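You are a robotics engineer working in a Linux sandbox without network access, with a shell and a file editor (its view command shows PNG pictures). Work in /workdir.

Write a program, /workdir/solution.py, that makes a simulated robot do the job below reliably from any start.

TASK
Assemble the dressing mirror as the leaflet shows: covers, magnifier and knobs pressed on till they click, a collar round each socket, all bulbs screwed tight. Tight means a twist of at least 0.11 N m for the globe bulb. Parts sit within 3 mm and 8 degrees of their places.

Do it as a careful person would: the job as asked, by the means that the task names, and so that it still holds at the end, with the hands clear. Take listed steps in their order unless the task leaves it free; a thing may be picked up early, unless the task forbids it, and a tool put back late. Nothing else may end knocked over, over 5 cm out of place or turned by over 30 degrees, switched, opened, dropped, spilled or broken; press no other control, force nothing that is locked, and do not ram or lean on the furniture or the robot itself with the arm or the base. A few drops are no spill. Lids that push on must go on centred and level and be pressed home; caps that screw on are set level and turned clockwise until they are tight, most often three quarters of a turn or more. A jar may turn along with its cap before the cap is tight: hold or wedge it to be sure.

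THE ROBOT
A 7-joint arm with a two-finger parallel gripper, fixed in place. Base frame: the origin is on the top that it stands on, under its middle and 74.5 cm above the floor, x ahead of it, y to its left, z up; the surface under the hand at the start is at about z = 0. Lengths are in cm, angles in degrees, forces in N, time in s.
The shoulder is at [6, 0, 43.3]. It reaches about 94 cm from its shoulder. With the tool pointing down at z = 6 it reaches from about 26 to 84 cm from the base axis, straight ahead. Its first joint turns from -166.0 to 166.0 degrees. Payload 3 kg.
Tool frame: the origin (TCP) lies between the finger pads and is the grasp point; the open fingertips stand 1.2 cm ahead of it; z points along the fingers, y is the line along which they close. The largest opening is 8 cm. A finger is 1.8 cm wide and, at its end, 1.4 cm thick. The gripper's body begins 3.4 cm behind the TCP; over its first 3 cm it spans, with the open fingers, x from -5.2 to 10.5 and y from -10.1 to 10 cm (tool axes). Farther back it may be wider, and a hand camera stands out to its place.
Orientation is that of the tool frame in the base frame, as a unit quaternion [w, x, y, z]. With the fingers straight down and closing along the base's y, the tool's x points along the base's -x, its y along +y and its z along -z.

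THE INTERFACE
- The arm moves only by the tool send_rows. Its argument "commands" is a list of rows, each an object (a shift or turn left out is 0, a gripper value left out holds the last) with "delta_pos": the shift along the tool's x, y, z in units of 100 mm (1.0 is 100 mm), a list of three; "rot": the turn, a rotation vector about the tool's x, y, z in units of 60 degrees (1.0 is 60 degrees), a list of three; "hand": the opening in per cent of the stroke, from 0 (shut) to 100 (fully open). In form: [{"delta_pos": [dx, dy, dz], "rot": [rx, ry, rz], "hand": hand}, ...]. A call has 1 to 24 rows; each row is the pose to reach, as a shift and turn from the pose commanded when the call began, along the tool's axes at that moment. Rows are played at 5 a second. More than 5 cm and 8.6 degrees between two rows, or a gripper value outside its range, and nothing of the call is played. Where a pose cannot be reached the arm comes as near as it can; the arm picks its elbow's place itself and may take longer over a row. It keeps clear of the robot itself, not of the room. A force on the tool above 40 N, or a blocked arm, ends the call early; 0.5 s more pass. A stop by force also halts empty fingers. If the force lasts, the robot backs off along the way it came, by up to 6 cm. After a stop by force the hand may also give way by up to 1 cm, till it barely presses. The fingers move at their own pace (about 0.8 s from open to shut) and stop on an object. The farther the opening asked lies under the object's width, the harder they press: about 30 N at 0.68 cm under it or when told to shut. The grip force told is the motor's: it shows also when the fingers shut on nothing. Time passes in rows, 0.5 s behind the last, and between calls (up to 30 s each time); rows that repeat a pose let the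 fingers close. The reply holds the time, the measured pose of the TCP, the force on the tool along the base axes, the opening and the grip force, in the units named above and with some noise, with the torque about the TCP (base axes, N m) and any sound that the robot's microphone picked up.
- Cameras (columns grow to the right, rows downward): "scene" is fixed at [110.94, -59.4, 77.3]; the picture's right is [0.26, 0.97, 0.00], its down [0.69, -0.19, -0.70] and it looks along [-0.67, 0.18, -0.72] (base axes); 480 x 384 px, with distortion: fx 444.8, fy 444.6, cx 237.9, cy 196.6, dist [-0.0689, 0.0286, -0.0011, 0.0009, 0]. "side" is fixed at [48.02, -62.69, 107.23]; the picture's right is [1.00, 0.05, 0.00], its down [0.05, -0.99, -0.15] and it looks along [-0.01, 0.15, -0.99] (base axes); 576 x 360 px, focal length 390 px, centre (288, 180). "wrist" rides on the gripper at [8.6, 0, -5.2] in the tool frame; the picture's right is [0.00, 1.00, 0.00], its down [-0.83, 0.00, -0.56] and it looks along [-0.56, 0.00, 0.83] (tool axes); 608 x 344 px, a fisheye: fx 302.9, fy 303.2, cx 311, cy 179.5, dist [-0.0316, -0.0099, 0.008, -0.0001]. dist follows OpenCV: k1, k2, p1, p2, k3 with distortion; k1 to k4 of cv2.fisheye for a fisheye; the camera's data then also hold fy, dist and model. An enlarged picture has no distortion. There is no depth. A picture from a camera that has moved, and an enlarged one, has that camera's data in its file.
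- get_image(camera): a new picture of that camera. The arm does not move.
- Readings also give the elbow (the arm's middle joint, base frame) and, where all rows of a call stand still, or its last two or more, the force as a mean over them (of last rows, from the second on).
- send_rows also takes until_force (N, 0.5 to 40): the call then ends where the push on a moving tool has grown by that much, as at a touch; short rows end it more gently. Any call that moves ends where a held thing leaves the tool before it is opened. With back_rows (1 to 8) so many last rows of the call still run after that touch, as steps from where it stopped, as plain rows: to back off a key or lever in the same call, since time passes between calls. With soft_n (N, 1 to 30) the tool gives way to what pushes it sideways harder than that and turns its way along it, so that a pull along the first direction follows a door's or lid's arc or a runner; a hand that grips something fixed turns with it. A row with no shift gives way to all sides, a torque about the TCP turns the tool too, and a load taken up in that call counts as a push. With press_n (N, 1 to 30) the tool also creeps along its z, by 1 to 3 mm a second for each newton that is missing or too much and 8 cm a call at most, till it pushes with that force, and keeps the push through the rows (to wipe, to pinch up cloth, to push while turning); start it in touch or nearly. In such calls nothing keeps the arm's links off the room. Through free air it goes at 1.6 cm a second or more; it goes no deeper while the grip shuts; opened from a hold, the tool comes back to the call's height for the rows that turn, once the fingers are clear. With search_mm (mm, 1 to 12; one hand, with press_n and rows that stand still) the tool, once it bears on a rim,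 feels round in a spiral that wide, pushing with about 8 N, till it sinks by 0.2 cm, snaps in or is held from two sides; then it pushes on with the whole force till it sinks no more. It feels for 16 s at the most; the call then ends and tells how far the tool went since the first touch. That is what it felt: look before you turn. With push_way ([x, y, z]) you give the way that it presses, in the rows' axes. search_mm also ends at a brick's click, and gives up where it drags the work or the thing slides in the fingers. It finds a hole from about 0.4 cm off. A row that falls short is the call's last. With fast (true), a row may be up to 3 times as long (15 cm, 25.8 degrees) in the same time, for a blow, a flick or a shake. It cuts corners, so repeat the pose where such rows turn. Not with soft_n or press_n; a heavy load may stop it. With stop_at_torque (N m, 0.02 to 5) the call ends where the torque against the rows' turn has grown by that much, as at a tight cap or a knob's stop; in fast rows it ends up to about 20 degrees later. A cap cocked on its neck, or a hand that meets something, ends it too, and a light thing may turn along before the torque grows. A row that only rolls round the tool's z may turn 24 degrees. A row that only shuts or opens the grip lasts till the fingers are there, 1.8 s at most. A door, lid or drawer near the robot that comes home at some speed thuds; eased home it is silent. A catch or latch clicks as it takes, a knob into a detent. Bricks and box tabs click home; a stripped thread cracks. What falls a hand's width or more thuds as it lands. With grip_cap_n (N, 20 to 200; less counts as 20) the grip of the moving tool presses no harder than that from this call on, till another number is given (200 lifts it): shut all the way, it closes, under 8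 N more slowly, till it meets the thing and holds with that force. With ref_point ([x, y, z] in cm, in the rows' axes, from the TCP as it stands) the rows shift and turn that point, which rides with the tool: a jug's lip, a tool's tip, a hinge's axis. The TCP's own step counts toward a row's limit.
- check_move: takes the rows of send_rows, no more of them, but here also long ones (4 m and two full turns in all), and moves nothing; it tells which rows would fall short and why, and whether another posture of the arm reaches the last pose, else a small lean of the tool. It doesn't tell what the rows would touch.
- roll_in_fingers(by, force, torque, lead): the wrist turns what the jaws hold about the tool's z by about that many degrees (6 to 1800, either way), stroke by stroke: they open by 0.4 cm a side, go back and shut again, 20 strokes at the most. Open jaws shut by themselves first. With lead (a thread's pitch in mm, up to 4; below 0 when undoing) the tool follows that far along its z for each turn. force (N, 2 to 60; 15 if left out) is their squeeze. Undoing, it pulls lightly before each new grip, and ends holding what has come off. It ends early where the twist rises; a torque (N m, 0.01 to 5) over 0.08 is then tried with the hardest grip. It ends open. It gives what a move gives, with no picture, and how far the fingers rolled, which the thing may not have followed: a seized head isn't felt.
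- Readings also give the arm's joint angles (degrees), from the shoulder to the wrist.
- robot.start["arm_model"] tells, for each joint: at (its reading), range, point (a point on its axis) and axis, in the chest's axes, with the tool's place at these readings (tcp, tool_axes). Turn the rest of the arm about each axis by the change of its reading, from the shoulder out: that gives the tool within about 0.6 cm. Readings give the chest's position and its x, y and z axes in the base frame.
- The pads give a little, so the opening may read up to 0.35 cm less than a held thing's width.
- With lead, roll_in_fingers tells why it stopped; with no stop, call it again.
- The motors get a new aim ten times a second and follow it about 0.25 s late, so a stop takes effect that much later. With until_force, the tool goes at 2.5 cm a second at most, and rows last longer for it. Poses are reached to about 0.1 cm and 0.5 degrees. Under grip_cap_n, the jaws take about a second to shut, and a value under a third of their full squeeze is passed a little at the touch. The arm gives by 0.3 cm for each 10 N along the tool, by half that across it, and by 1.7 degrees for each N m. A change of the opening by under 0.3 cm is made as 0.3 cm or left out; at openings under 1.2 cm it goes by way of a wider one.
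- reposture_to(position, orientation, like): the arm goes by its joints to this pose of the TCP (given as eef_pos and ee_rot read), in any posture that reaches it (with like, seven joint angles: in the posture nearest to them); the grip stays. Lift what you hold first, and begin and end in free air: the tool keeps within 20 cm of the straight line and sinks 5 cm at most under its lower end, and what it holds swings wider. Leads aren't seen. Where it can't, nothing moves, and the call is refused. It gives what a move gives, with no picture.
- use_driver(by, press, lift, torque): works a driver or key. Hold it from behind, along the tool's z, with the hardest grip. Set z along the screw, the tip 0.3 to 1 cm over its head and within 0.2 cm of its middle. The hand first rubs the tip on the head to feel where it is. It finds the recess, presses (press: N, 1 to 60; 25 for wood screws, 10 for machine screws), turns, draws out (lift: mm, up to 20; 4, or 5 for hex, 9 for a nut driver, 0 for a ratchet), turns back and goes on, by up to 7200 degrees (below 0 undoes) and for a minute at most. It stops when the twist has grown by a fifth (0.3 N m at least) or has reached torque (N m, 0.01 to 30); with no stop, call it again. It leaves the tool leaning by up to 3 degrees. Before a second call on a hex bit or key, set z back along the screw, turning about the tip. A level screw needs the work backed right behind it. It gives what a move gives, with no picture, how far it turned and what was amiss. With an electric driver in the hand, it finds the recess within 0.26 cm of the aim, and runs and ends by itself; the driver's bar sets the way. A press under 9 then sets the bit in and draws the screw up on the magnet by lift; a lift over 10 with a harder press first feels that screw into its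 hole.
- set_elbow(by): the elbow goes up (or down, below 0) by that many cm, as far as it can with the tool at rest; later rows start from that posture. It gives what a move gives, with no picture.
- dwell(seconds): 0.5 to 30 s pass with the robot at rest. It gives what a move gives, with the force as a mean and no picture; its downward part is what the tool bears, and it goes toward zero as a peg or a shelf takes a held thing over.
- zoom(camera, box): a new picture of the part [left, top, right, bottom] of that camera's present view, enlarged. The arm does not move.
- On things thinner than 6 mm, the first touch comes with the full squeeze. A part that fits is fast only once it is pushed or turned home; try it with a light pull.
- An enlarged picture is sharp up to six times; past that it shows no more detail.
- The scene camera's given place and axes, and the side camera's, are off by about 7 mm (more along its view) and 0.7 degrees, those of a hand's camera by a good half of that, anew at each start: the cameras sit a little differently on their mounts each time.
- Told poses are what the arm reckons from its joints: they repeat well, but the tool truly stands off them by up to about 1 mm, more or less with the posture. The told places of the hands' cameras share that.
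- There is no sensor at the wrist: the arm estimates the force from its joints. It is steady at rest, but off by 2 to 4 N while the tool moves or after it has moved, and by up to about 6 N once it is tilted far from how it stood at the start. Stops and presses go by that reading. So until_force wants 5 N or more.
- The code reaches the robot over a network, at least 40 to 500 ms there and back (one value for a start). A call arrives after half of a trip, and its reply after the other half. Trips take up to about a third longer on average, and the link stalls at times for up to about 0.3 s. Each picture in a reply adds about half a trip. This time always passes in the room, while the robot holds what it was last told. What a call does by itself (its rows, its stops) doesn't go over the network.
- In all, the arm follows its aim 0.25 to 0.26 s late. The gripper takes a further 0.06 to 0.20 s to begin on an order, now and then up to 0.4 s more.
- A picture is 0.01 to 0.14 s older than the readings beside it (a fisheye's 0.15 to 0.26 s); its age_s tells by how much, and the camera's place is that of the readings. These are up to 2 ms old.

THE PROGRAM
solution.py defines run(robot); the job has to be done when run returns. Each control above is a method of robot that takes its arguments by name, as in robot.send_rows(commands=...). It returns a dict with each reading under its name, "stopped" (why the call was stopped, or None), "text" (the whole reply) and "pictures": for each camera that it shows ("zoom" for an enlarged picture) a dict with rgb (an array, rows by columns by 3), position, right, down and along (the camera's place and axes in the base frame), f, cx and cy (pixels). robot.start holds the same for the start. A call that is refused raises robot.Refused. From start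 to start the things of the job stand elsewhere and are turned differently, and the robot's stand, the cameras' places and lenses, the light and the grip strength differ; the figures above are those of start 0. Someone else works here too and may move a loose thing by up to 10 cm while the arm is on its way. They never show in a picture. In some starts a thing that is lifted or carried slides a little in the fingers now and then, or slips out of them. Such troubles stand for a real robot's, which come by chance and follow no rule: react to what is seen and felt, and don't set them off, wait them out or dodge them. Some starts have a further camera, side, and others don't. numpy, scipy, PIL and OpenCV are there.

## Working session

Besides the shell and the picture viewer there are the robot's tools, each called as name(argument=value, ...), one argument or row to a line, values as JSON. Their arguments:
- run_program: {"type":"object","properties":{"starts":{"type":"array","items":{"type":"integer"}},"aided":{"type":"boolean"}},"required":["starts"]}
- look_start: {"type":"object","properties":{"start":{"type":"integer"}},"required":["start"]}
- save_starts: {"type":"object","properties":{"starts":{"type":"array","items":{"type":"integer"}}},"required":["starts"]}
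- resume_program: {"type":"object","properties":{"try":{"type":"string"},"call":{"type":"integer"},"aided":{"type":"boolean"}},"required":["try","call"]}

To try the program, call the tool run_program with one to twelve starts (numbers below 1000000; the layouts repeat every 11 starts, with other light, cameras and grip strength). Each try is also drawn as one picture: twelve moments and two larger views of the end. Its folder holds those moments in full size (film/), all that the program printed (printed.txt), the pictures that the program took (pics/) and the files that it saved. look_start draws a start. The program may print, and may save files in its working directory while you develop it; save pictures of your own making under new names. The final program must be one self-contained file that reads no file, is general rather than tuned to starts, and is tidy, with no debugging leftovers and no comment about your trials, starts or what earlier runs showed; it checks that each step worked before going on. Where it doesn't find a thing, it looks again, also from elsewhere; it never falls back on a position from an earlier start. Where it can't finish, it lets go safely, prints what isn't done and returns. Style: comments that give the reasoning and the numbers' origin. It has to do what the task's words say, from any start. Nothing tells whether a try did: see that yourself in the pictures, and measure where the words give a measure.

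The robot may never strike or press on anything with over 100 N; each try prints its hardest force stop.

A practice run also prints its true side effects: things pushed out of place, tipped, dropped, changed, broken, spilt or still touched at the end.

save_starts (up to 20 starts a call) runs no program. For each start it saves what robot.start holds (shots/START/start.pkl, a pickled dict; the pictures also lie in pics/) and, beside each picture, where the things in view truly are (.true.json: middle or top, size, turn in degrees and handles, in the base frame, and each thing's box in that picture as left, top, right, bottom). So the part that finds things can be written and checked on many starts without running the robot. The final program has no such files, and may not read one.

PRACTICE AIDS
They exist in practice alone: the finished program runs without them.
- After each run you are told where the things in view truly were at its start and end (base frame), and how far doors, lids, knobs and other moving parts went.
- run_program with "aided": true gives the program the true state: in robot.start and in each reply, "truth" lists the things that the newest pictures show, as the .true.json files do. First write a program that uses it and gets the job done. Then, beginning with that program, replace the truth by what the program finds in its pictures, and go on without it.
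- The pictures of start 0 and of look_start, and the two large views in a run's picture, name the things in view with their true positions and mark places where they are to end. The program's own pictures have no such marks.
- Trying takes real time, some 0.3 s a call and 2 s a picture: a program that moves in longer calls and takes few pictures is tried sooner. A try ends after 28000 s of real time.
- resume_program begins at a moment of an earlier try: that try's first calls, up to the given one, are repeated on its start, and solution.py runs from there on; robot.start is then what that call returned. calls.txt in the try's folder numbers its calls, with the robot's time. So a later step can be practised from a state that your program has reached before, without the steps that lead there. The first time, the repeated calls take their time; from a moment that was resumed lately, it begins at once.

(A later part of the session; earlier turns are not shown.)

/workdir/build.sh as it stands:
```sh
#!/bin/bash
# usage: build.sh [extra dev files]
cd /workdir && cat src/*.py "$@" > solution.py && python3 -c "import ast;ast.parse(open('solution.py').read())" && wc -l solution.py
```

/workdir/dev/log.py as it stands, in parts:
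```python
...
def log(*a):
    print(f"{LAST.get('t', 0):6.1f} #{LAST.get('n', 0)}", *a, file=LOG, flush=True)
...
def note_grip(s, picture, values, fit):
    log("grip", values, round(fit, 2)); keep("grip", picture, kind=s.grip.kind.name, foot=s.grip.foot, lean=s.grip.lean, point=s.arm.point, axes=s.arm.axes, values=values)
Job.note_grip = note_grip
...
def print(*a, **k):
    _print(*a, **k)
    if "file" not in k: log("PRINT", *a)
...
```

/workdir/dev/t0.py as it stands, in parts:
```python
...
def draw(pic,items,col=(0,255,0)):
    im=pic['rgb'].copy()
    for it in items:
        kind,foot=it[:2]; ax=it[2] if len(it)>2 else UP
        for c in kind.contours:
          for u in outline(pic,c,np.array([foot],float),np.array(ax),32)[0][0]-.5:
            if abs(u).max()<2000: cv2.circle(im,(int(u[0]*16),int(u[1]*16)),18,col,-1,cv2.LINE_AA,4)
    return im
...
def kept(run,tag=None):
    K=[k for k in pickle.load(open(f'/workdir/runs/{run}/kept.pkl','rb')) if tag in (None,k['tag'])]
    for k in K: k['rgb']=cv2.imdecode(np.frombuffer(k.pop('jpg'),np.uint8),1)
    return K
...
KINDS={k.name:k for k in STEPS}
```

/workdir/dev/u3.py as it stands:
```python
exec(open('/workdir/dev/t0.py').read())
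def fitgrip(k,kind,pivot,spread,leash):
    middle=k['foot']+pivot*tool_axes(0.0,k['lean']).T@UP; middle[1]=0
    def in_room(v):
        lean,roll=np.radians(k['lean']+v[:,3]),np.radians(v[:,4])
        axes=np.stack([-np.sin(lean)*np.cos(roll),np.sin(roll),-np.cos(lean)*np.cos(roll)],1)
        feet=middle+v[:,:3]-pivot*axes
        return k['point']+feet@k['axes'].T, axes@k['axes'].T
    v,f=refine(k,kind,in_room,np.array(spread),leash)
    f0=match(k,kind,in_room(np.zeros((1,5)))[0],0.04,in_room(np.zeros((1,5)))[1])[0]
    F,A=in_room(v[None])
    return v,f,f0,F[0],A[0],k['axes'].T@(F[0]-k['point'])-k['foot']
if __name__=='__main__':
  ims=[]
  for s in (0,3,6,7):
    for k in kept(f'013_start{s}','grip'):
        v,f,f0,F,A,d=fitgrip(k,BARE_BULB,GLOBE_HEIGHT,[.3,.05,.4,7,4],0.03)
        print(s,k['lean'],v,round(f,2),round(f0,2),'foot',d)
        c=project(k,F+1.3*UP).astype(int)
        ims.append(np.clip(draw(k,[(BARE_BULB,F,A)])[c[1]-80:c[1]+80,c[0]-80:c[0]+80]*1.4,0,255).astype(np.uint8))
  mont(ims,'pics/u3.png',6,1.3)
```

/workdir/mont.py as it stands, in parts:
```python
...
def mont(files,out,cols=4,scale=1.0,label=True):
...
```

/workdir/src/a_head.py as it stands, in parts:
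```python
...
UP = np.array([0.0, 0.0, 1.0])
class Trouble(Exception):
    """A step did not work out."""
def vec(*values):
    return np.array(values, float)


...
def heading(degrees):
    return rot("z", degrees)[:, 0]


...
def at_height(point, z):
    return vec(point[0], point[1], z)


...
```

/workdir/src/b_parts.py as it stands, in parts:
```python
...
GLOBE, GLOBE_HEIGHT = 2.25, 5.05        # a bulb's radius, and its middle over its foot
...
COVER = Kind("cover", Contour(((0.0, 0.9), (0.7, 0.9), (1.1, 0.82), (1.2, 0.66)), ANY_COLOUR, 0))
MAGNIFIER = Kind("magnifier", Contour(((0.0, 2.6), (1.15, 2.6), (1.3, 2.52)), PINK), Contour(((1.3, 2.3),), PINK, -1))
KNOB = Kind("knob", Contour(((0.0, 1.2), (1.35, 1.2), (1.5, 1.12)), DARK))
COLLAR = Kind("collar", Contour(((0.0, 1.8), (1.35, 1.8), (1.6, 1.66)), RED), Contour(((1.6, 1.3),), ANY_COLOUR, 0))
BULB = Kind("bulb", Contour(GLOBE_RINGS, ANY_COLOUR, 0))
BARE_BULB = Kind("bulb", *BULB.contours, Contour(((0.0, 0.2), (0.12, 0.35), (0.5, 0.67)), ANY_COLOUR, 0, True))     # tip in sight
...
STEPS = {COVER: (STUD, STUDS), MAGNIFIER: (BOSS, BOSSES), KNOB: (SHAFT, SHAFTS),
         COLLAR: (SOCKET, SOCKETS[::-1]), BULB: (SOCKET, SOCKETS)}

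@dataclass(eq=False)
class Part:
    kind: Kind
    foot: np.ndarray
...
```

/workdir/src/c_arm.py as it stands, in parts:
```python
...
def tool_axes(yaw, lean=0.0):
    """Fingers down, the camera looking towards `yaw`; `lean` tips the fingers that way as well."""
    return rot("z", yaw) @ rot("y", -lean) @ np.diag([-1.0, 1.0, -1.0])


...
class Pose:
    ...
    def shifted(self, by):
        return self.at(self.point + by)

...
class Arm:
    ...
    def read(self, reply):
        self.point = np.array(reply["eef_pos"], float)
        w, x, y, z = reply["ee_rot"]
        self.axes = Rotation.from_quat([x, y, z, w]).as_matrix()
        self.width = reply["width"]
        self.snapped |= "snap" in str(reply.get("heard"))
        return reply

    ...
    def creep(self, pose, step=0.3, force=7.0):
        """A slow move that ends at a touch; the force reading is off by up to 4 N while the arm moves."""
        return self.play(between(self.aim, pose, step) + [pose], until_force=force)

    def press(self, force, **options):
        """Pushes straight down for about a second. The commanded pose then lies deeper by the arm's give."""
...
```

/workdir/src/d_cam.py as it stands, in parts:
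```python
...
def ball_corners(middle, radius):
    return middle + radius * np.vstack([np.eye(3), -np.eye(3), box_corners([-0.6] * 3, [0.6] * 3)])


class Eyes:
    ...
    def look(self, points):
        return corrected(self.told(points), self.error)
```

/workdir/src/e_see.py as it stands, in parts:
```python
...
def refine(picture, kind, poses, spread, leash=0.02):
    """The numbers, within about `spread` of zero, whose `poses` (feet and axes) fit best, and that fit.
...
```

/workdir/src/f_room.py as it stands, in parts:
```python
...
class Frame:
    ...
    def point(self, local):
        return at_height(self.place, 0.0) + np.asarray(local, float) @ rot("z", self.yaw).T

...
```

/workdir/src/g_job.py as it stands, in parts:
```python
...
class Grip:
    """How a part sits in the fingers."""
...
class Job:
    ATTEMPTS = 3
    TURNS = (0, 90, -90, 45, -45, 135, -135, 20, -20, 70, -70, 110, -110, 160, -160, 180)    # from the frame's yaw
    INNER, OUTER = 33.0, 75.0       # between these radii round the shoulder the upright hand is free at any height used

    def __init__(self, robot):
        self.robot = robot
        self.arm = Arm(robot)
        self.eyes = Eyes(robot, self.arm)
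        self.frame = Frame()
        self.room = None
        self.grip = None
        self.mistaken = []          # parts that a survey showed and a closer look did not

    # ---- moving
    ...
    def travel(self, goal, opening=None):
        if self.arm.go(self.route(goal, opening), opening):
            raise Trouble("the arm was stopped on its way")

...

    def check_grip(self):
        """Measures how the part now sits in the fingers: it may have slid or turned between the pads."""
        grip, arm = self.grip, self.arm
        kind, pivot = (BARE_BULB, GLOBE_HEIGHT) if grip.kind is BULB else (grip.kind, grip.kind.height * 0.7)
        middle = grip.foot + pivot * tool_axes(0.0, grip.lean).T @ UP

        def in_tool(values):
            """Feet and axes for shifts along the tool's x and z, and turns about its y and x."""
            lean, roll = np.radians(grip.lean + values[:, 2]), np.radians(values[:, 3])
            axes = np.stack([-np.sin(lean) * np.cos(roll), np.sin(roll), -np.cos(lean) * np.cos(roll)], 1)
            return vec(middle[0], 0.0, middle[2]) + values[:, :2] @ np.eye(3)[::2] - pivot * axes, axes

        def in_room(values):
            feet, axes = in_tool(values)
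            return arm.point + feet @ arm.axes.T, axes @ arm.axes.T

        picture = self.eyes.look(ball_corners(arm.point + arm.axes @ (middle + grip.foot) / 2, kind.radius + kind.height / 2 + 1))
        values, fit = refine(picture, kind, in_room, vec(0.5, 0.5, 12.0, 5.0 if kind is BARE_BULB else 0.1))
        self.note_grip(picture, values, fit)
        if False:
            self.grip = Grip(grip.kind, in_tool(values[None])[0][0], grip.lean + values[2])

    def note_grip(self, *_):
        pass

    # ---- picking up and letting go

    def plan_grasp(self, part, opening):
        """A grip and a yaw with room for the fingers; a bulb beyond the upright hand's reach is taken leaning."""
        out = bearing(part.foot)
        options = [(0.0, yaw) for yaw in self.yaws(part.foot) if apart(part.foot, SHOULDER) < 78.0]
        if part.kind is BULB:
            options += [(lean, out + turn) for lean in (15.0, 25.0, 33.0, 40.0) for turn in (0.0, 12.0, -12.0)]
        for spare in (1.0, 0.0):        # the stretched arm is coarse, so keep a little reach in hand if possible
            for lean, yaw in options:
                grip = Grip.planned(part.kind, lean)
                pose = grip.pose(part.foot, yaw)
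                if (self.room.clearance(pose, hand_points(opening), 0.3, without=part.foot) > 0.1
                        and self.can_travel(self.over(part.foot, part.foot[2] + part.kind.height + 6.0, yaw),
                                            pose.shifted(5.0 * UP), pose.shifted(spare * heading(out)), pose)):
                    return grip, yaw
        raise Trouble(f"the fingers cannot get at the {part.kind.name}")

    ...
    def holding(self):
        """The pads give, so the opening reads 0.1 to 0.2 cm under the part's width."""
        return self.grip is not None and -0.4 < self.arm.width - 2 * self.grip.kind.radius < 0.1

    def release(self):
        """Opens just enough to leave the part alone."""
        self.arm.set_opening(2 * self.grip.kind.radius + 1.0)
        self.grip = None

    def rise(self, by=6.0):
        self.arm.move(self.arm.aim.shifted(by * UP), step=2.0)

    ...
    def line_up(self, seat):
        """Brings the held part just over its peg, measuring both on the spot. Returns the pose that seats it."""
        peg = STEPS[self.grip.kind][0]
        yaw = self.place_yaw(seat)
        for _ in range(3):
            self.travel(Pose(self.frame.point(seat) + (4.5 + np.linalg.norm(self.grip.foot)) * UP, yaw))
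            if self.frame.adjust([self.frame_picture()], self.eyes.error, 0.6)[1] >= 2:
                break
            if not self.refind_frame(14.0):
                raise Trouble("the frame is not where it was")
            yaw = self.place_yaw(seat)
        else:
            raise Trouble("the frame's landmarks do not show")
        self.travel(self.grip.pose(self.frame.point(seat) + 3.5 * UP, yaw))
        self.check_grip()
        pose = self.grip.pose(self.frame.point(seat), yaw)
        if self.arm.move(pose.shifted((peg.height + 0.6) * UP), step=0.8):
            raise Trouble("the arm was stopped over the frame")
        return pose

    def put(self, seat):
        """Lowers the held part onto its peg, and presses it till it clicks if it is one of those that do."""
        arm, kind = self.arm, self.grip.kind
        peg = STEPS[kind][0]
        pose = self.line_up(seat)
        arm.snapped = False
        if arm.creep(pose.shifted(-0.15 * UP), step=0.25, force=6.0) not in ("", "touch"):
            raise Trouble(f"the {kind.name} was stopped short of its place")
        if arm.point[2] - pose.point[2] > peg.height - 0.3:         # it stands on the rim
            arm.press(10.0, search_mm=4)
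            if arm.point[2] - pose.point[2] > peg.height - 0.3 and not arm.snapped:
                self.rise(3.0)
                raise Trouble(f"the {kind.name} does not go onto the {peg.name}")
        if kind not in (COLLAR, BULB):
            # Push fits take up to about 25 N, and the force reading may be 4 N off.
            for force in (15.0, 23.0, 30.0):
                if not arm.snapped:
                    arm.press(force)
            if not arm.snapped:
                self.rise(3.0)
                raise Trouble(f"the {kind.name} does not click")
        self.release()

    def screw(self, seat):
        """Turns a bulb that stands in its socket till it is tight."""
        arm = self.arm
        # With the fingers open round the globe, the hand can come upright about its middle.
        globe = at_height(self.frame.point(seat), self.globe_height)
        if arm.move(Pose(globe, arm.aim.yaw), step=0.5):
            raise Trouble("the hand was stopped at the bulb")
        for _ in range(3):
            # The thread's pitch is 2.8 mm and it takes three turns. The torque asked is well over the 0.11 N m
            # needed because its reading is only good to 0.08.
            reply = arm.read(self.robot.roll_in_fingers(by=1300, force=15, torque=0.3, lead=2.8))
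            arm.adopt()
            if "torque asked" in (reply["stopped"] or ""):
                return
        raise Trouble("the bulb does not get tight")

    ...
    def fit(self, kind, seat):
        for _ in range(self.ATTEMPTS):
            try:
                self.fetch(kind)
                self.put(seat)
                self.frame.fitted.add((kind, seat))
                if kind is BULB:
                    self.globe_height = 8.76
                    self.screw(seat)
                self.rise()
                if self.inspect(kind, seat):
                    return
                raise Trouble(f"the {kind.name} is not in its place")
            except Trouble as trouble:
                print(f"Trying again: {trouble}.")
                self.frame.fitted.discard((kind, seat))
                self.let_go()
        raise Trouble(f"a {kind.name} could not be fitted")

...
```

View /workdir/pics/u3.png

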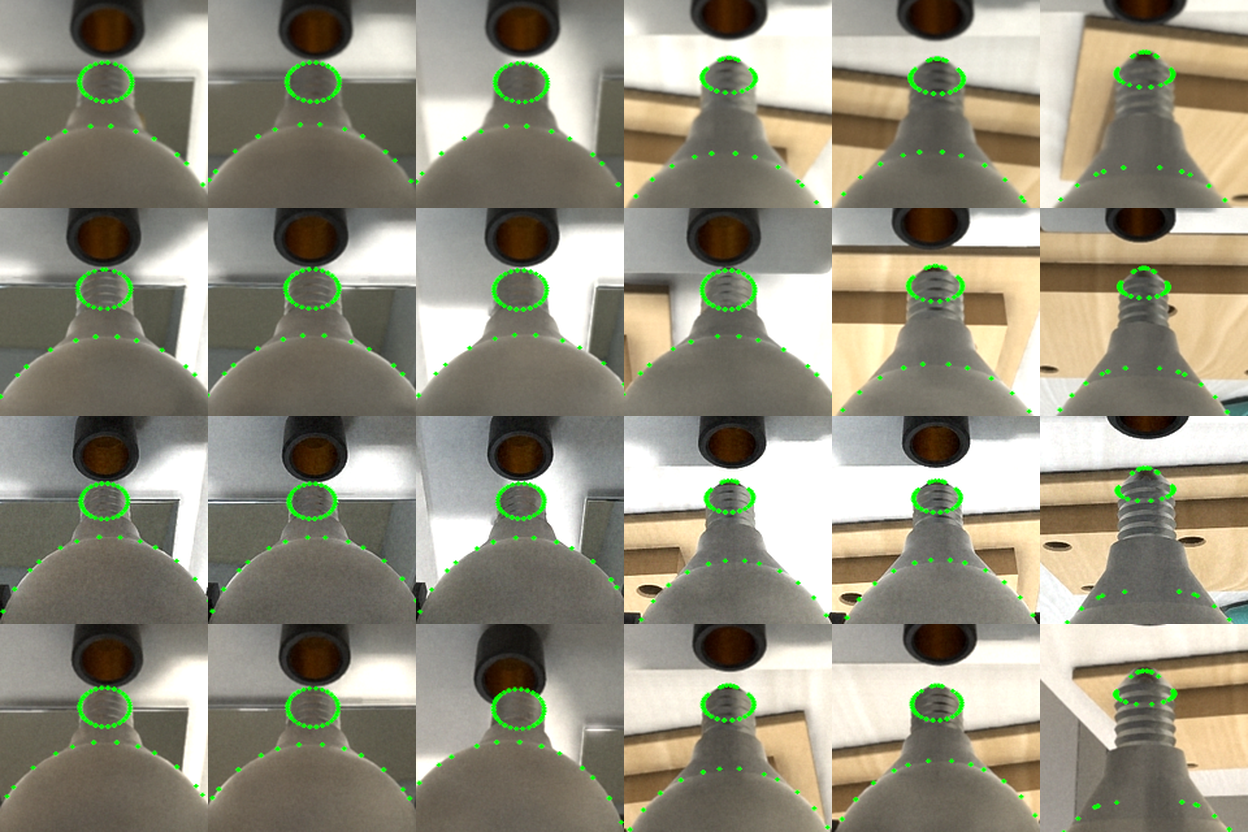

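```bash
cd /workdir && cat > dev/u4.py <<'E'
__name__='x'
exec(open('/workdir/dev/u3.py').read())
ims=[]
for s in (0,3,4,7):
    for k in kept(f'012_start{s}','grip'):
        kind=KINDS[k['kind']]
        v,f,f0,F,A,d=fitgrip(k,kind,kind.height*.7,[.25,.06,.35,6,0.5],0.05)
        print(s,kind.name[:4],v,round(f,2),round(f0,2),'foot',d)
        if kind is COVER or (s==7 and kind is not COLLAR) or abs(d).max()>.15:
            im=draw(k,[(kind,k['point']+k['axes']@k['foot'])],(255,0,0)); im=draw(dict(k,rgb=im),[(kind,F,A)])
            ims.append(np.clip(im[100:-100,100:-100]*1.3,0,255).astype(np.uint8))
mont(ims,'pics/u4.png',5,0.66)
E
python3 dev/u4.py
```

```text
0 cove [-0.02  0.04  0.06  6.11  0.26] 0.37 0.15 foot [0.07 0.03 0.06]
0 cove [-0.02  0.03  0.   -0.86 -0.02] 0.46 0.29 foot [-0.03  0.03  0.  ]
0 magn [ 0.04 -0.01 -0.    0.46  0.06] 0.44 0.46 foot [ 0.05 -0.01 -0.  ]
0 knob [-0.06  0.    0.04  0.75  0.01] 0.67 0.65 foot [-0.04  0.    0.04]
0 knob [-0.11  0.03  0.06  0.56  0.  ] 0.68 0.54 foot [-0.09  0.03  0.06]
0 coll [-0.08  0.03  0.07 -0.07 -0.06] 0.53 0.39 foot [-0.08  0.03  0.07]
0 coll [-0.1   0.02  0.06 -0.02 -0.05] 0.5 0.41 foot [-0.1   0.02  0.06]
0 coll [-0.01  0.03  0.04  0.24  0.03] 0.48 0.41 foot [-0.01  0.03  0.04]
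0 coll [-0.07  0.04  0.03  0.15 -0.03] 0.47 0.29 foot [-0.07  0.04  0.03]
0 coll [-0.06  0.01  0.02 -0.06 -0.07] 0.51 0.47 foot [-0.06  0.02  0.02]
0 coll [-0.02  0.04  0.08  0.16 -0.04] 0.5 0.28 foot [-0.02  0.04  0.08]
3 cove [-0.02  0.02 -0.   -0.72 -0.01] 0.49 0.34 foot [-0.03  0.02 -0.  ]
3 cove [-0.03  0.02  0.06 -1.32  0.02] 0.5 0.23 foot [-0.05  0.02  0.06]
3 magn [-0.06  0.05  0.01  0.37  0.04] 0.44 0.35 foot [-0.05  0.05  0.01]
3 knob [-0.05  0.02  0.07 -0.29 -0.  ] 0.59 0.52 foot [-0.06  0.02  0.07]
3 knob [-0.07  0.05  0.03  0.11 -0.04] 0.67 0.46 foot [-0.07  0.05  0.03]
3 coll [-0.05  0.02  0.15  0.14  0.02] 0.48 0.22 foot [-0.05  0.02  0.15]
3 coll [ 0.01  0.04  0.04  0.23 -0.02] 0.47 0.31 foot [0.02 0.04 0.04]
3 coll [-0.    0.02  0.01  0.09 -0.05] 0.47 0.45 foot [-0.    0.02  0.01]
3 coll [-0.21  0.05  0.25  3.05  0.08] 0.27 0.3 foot [-0.15  0.05  0.25]
3 coll [-0.01  0.   -0.03  0.6  -0.  ] 0.51 0.43 foot [-0.    0.   -0.03]
3 coll [ 0.02 -0.    0.04  0.23  0.  ] 0.53 0.4 foot [ 0.03 -0.    0.04]
4 cove [-0.02  0.01 -0.03 -1.11  0.  ] 0.51 0.31 foot [-0.04  0.01 -0.03]
4 cove [-0.02  0.   -0.01 -1.49  0.  ] 0.51 0.33 foot [-0.04  0.   -0.01]
4 magn [ 0.09 -0.   -0.03 -0.09  0.01] 0.47 0.46 foot [ 0.09 -0.   -0.03]
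4 knob [-0.01  0.01 -0.01  0.32 -0.01] 0.69 0.67 foot [-0.    0.01 -0.01]
4 knob [-0.03  0.03  0.    0.77  0.01] 0.74 0.63 foot [-0.02  0.03  0.  ]
4 coll [-0.1   0.02  0.02  0.15  0.04] 0.52 0.36 foot [-0.09  0.02  0.02]
4 coll [-0.15  0.01  0.02 -0.09  0.03] 0.55 0.23 foot [-0.15  0.01  0.02]
4 coll [-0.04  0.02  0.02  0.17  0.04] 0.53 0.5 foot [-0.03  0.02  0.02]
4 coll [-0.09 -0.   -0.01  0.3   0.01] 0.49 0.28 foot [-0.08 -0.   -0.01]
4 coll [-0.06  0.05 -0.04 -0.05  0.03] 0.55 0.26 foot [-0.06  0.05 -0.04]
4 coll [ 0.01 -0.01  0.04  0.25 -0.02] 0.53 0.43 foot [ 0.02 -0.01  0.04]
7 cove [-0.35  0.02  0.3  -2.47 -0.08] 0.3 0.3 foot [-0.39  0.02  0.3 ]
7 cove [-0.02 -0.02  0.04 -1.08  0.05] 0.59 0.34 foot [-0.03 -0.02  0.04]
7 magn [ 0.1   0.01 -0.03 -0.29 -0.  ] 0.34 0.42 foot [ 0.1   0.01 -0.03]
7 knob [-0.07 -0.01  0.02  0.51  0.01] 0.65 0.55 foot [-0.06 -0.01  0.02]
7 knob [-0.01 -0.03 -0.01  0.14 -0.02] 0.73 0.61 foot [-0.01 -0.03 -0.01]
7 coll [-0.04 -0.03  0.05  0.13 -0.03] 0.5 0.44 foot [-0.03 -0.03  0.05]
7 coll [-0.07 -0.03 -0.01  0.18  0.11] 0.43 0.31 foot [-0.07 -0.03 -0.01]
7 coll [-0.03 -0.02  0.38 -0.18  0.02] 0.46 0.09 foot [-0.04 -0.02  0.38]
7 coll [-0.02 -0.05  0.06  0.34  0.01] 0.42 0.25 foot [-0.01 -0.05  0.06]
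7 coll [-0.07 -0.03 -0.02  0.15  0.02] 0.52 0.33 foot [-0.06 -0.03 -0.02]
7 coll [-0.03 -0.02 -0.01  0.37  0.08] 0.46 0.43 foot [-0.03 -0.02 -0.01]
```

View /workdir/pics/u4.png

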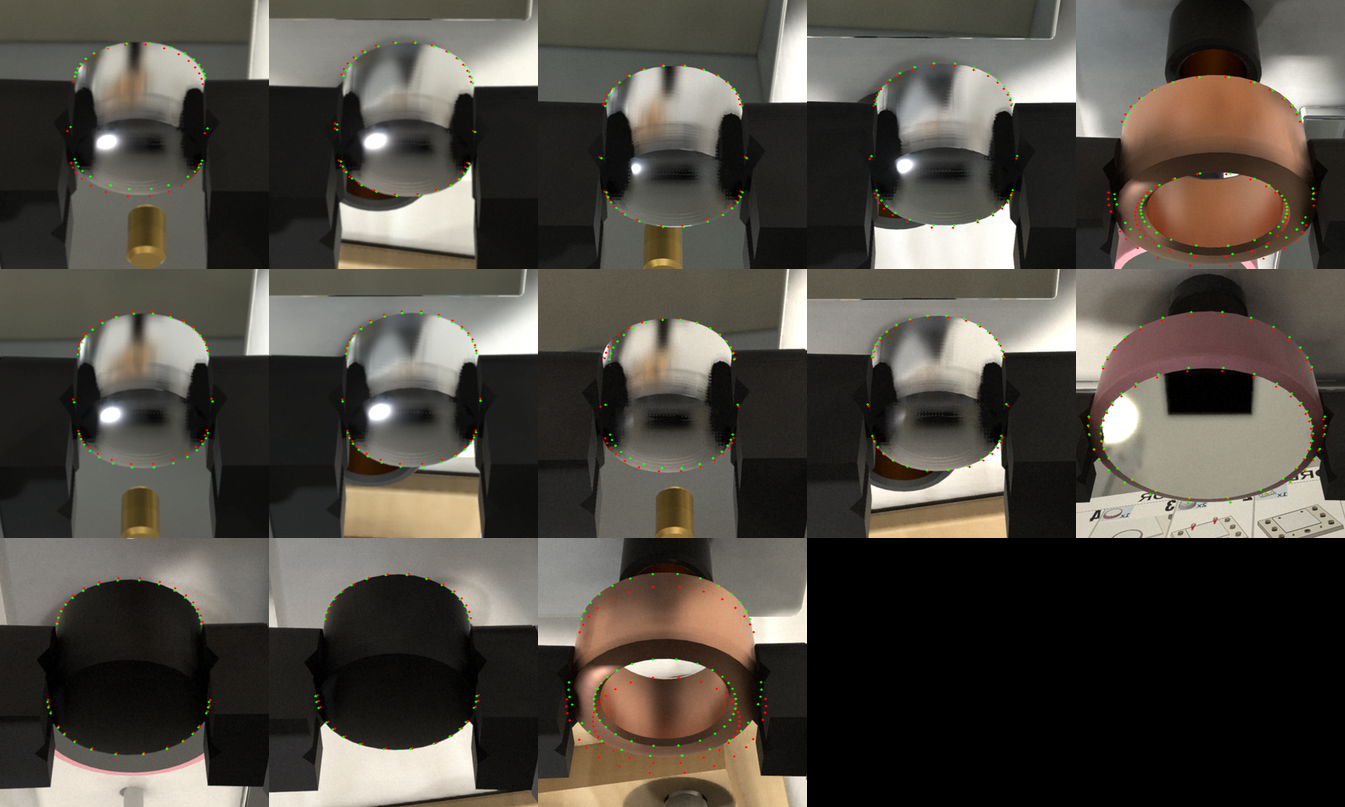

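```bash
cd /workdir && head -60 runs/012_start7/log.txt | cut -c1-230
```

```text
   1.0 #1 search 0.59 [ 37.6 -39.6 352. ]
  11.1 #5 search 0.62 [ 39.6 -40.  350. ]
  11.1 #5 adjust [ 39.76 -39.97 351.42] 9 
  31.2 #18 adjust [ 39.91 -39.61 351.53] 37 [ 0.13  0.3  -0.34  0.28  0.49  0.18]
  31.2 #18 adjust [ 39.91 -39.62 351.53] 38 [ 0.15  0.29 -0.34  0.24  0.46  0.19]
  36.9 #24 survey [ 67.61 -43.74] bul72 bul70 bul62 bul51 bul46 bul45
  45.4 #30 survey [ 12.22 -35.49] bul72 bul70 bul62 bul51 bul46 bul45 mag59 col68 col67 col66 col66 col63 col54 kno71 kno64 cov49 cov47
  45.4 #31 PLAN cover r 48.0 lean 0.0 turn 0
  52.0 #33 close cover [  3.91 -47.99   0.8 ] 0.65 moved [-0.12 -0.05  0.  ]
  57.5 #35     send {'until_force': 7.0} p [  3.9  -47.96   2.31] F [-0.6  0.2 -0.9] w 3.03 ff 0.1    
  58.8 #36     send {'grip_cap_n': 40} p [  3.9  -47.95   2.32] F [-0.7  0.2 -0.8] w 1.7 ff 40.0    
  60.5 #37 held [-0.01 -0.    1.52] joints [ -82.   39.   -6.  133.   26.    9. -104.]
  64.8 #40 adjust [ 39.9  -39.66 351.49] 7 
  67.1 #42 grip [ -0.82  -0.54 -20.01   0.01] 0.2
  69.5 #43 lined (-5.0, 8.6, 3.2) turn 0 lean 0.0 seat pose [ 36.22 -30.41   4.72] off [0.01 0.01] joints [-36.  35.  -3. 142.  32.   3. -62.]
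  71.3 #44     send {'until_force': 6.0} p [ 36.17 -30.35   5.16] F [-0.2  1.4 -0.9] w 1.7 ff 39.7  stopped in row 5: TOUCH  
  74.8 #45     send {'press_n': 10.0, 'search_mm': 4} p [ 36.17 -30.32   4.75] F [ 0.   0.9 -1.1] w 1.7 ff 39.3 snap stopped in row 6: it sank and bears again, or is held from two sides; the commanded pose is now the measured one 
  79.3 #49 seated cover [0.01 0.03] 0.37
  79.3 #50 PLAN cover r 48.0 lean 0.0 turn 0
  83.7 #52 close cover [  9.43 -47.97   0.8 ] 0.67 moved [-0.08 -0.05  0.  ]
  88.6 #54     send {'until_force': 7.0} p [  9.42 -48.02   2.36] F [-0.9  1.6 -1.4] w 2.99 ff 0.1    
  89.7 #55     send {'grip_cap_n': 40} p [  9.42 -48.02   2.37] F [-0.9  1.5 -1.2] w 1.7 ff 40.0    
  91.4 #56 held [-0.    0.    1.57] joints [-75.  39.  -6. 133.  26.   9. -97.]
  95.8 #59 adjust [ 39.91 -39.6  351.41] 4 
  98.2 #61 grip [-0.04  0.06 -1.92  0.03] 0.47
 100.5 #62 lined (5.0, 8.6, 3.2) turn 0 lean 0.0 seat pose [ 46.14 -31.84   4.77] off [-0.04 -0.04] joints [-25.  40.  -9. 128.  26.  14. -49.]
 102.5 #63     send {'until_force': 6.0} p [ 46.14 -31.87   4.93] F [-0.8  1.  -1. ] w 1.7 ff 40.0  stopped in row 6: TOUCH  
 104.4 #64     send {'press_n': 15.0} p [ 46.11 -31.86   4.75] F [-7.   6.2 15. ] w 1.7 ff 40.4 snap   
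 110.5 #68 seated cover [-0.02 -0.03] 0.4
 110.5 #69 PLAN magnifier r 46.7 lean 0.0 turn 0
 114.7 #71 close magnifier [ 17.45 -45.3    0.8 ] 0.54 moved [-0.05 -0.01  0.  ]
 119.8 #73     send {'until_force': 7.0} p [ 17.44 -45.3    2.41] F [ 0.4  1.1 -0.2] w 6.36 ff 0.1    
 121.4 #74     send {'grip_cap_n': 40} p [ 17.45 -45.29   2.42] F [ 0.5  1.3 -0.2] w 5.03 ff 39.9    
 123.1 #75 held [-0.01 -0.    1.62] joints [-65.  38.  -6. 136.  26.   8. -87.]
 127.4 #78 adjust [ 39.93 -39.62 351.5 ] 5 
 129.8 #80 grip [ 0.1  -0.02 -0.3   0.  ] 0.33
 132.0 #81 lined (0.0, -8.6, 2.8) turn 90 lean 0.0 seat pose [ 38.65 -48.13   4.42] off [-0.03  0.06] joints [ -60.   46.    4.  114.   -7.   20. -133.]
 134.2 #82     send {'until_force': 6.0} p [ 38.63 -48.1    4.56] F [-1.3  2.3  0.3] w 5.03 ff 39.6  stopped in row 7: TOUCH  
 136.1 #83     send {'press_n': 15.0} p [ 38.65 -48.12   4.53] F [-5.2  7.7 14.6] w 5.03 ff 39.9    
 138.0 #84     send {'press_n': 23.0} p [ 38.64 -48.06   4.44] F [-7.2 11.4 24.5] w 5.03 ff 40.0 snap   
 143.4 #88 seated magnifier [-0.03  0.07] 0.49
 143.4 #89 PLAN knob r 42.7 lean 0.0 turn 0
 148.2 #91 close knob [  7.42 -42.68   0.8 ] 0.63 moved [-0.07 -0.01  0.  ]
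 153.4 #93     send {'until_force': 7.0} p [  7.43 -42.69   2.39] F [-0.4  0.9 -1.8] w 3.6 ff 0.0    
 154.7 #94     send {'grip_cap_n': 40} p [  7.43 -42.7    2.4 ] F [-0.4  0.8 -1.6] w 2.28 ff 40.8    
 156.4 #95 held [0.01 0.   1.6 ] joints [-82.  35.  -1. 143.  24.   2. -98.]
 160.0 #98 adjust [ 39.88 -39.59 351.38] 5 
 162.3 #100 grip [-0.09  0.04 -0.08  0.  ] 0.63
 164.4 #101 lined (-5.8, -8.6, 2.8) turn 0 lean 0.0 seat pose [ 32.86 -47.23   4.4 ] off [ 0.04 -0.02] joints [-48.  43. -10. 122.  23.  17. -68.]
 166.1 #102     send {'until_force': 6.0} p [ 32.87 -47.25   5.23] F [-0.5  1.5 -1.4] w 2.28 ff 39.4  stopped in row 5: TOUCH  
 172.3 #103     send {'press_n': 10.0, 'search_mm': 4} p [ 32.64 -47.07   4.57] F [-0.5  1.8  1.3] w 2.28 ff 40.0  stopped in row 6: it sank and bears again, or is held from two sides; the commanded pose is now the measured one  t
 174.2 #104     send {'press_n': 15.0} p [ 32.68 -47.08   4.43] F [-3.9  7.6 14.9] w 2.28 ff 39.5 snap   
 179.3 #108 seated knob [-0.13  0.11] 0.62
 179.3 #109 PLAN knob r 42.9 lean 0.0 turn 0
 183.5 #111 close knob [  1.95 -42.68   0.8 ] 0.68 moved [-0.04 -0.02  0.  ]
 188.3 #113     send {'until_force': 7.0} p [  1.95 -42.77   2.52] F [-0.5  1.  -2.1] w 3.6 ff 0.0    
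 189.4 #114     send {'grip_cap_n': 40} p [  1.95 -42.77   2.52] F [-0.5  0.9 -2.3] w 2.28 ff 40.1    
 191.1 #115 held [0.01 0.   1.72] joints [ -89.   36.   -2.  142.   24.    2. -106.]
 195.7 #118 adjust [ 39.78 -39.52 351.07] 3 
 198.0 #120 grip [ 0.03 -0.04  1.    0.01] 0.54
```

```bash
cd /workdir && python3 - <<'E'
p='src/g_job.py'; s=open(p).read()
s=s.replace("ATTEMPTS = 3","ATTEMPTS = 6")
s=s.replace("""        self.grip = None
        self.mistaken = []""","""        self.grip = None
        self.source = None          # where the held part stood
        self.mistaken = []""")
a=s.index("    def check_grip(self):"); b=s.index("    def note_grip")
s=s[:a]+'''    def check_grip(self):
        """Measures how the part now sits in the fingers: it may have slid or turned between the pads."""
        grip, arm = self.grip, self.arm
        kind, pivot = (BARE_BULB, GLOBE_HEIGHT) if grip.kind is BULB else (grip.kind, grip.kind.height * 0.7)
        middle = (grip.foot + pivot * tool_axes(0.0, grip.lean).T @ UP) * (1.0, 0.0, 1.0)

        def in_tool(values):
            """Feet and axes for shifts along the tool's axes, and turns about its y and x."""
            lean, roll = np.radians(grip.lean + values[:, 3]), np.radians(values[:, 4])
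            axes = np.stack([-np.sin(lean) * np.cos(roll), np.sin(roll), -np.cos(lean) * np.cos(roll)], 1)
            return middle + values[:, :3] - pivot * axes, axes

        def in_room(values):
            feet, axes = in_tool(values)
            return arm.point + feet @ arm.axes.T, axes @ arm.axes.T

        picture = self.eyes.look(ball_corners(arm.point + arm.axes @ (middle + grip.foot) / 2, kind.radius + kind.height / 2 + 1))
        roll = 4.0 if kind is BARE_BULB else 0.5        # flat pads keep a cylinder from rolling, but not a globe
        _, unmoved = refine(picture, kind, in_room, vec(0.05, 0.05, 0.05, 0.7, roll / 4))
        values, moved = refine(picture, kind, in_room, vec(0.35, 0.06, 0.4, 7.0, roll))
        self.note_grip(picture, values, (unmoved, moved))
        # The picture's own errors reach 0.15 cm, so the grip as taken stands unless another fits clearly better.
        if moved > unmoved + 0.07:
            self.grip = Grip(grip.kind, in_tool(values[None])[0][0], grip.lean + values[3])

'''+s[b:]
s=s.replace("""                                            pose.shifted(5.0 * UP), pose.shifted(spare * heading(out)), pose)):""","""                                            pose.shifted(5.0 * UP), pose.shifted(spare * heading(out)),
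                                            pose.shifted(-spare * heading(out)), pose)):""")
s=s.replace("# the stretched arm is coarse, so keep a little reach in hand if possible","# the arm is coarse at either end of its reach, so keep some in hand if possible")
a=s.index("    def put(self, seat):"); b=s.index("    def screw(")
s=s[:a]+'''    def lower(self, seat):
        """Lowers the held part onto its peg and presses it, if it is one that clicks. Returns whether it went on."""
        arm, kind = self.arm, self.grip.kind
        pose = self.line_up(seat)
        rest = pose.point[2] + RESTS[kind]
        arm.snapped = False
        if arm.creep(pose.shifted(-0.15 * UP), step=0.25, force=6.0) not in ("", "touch"):
            raise Trouble(f"the {kind.name} was stopped short of its place")
        if arm.point[2] > rest + 0.2:       # it stands on the rim
            arm.press(10.0, search_mm=4)
        if kind in (COLLAR, BULB):
            return arm.point[2] < rest + 0.4
        # Push fits take up to about 25 N, and the force reading may be 4 N off.
        for force in (15.0, 23.0, 30.0):
            if not arm.snapped:
                arm.press(force)
        return arm.snapped

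    def put(self, seat):
        kind = self.grip.kind
        for _ in range(3):
            if self.lower(seat):
                return self.release()
            self.rise(3.0)
            if not self.holding():
                break
        raise Trouble(f"the {kind.name} does not go onto its {STEPS[kind][0].name}")

'''+s[b:]
s=s.replace("globe = at_height(self.frame.point(seat), self.globe_height)","globe = self.frame.point(seat) + (RESTS[BULB] + GLOBE_HEIGHT) * UP")
s=s.replace("                    self.globe_height = 8.76\n","")
s=s.replace("""        self.travel(self.grip.pose(self.frame.point(seat) + 3.5 * UP, yaw))
        self.check_grip()""","""        self.travel(self.grip.pose(self.frame.point(seat) + 4.5 * UP, yaw))
        self.check_grip()""")
open(p,'w').write(s)
p='src/b_parts.py'; s=open(p).read()
s=s.replace("""

@dataclass(eq=False)""","""
# How far over its place a part rests on its peg before it is pressed or screwed home.
RESTS = {COVER: 0.15, MAGNIFIER: 0.15, KNOB: 0.2, COLLAR: 0.0, BULB: 0.9}


@dataclass(eq=False)""")
open(p,'w').write(s)
p='dev/log.py'; s=open(p).read()
s=s.replace("""log("grip", values, round(fit, 2))""","""log("grip", values, np.round(fit, 2), "SLID" if fit[1] > fit[0] + 0.07 else "")""")
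open(p,'w').write(s)
E
./build.sh dev/log.py
```

```text
1114 solution.py
```

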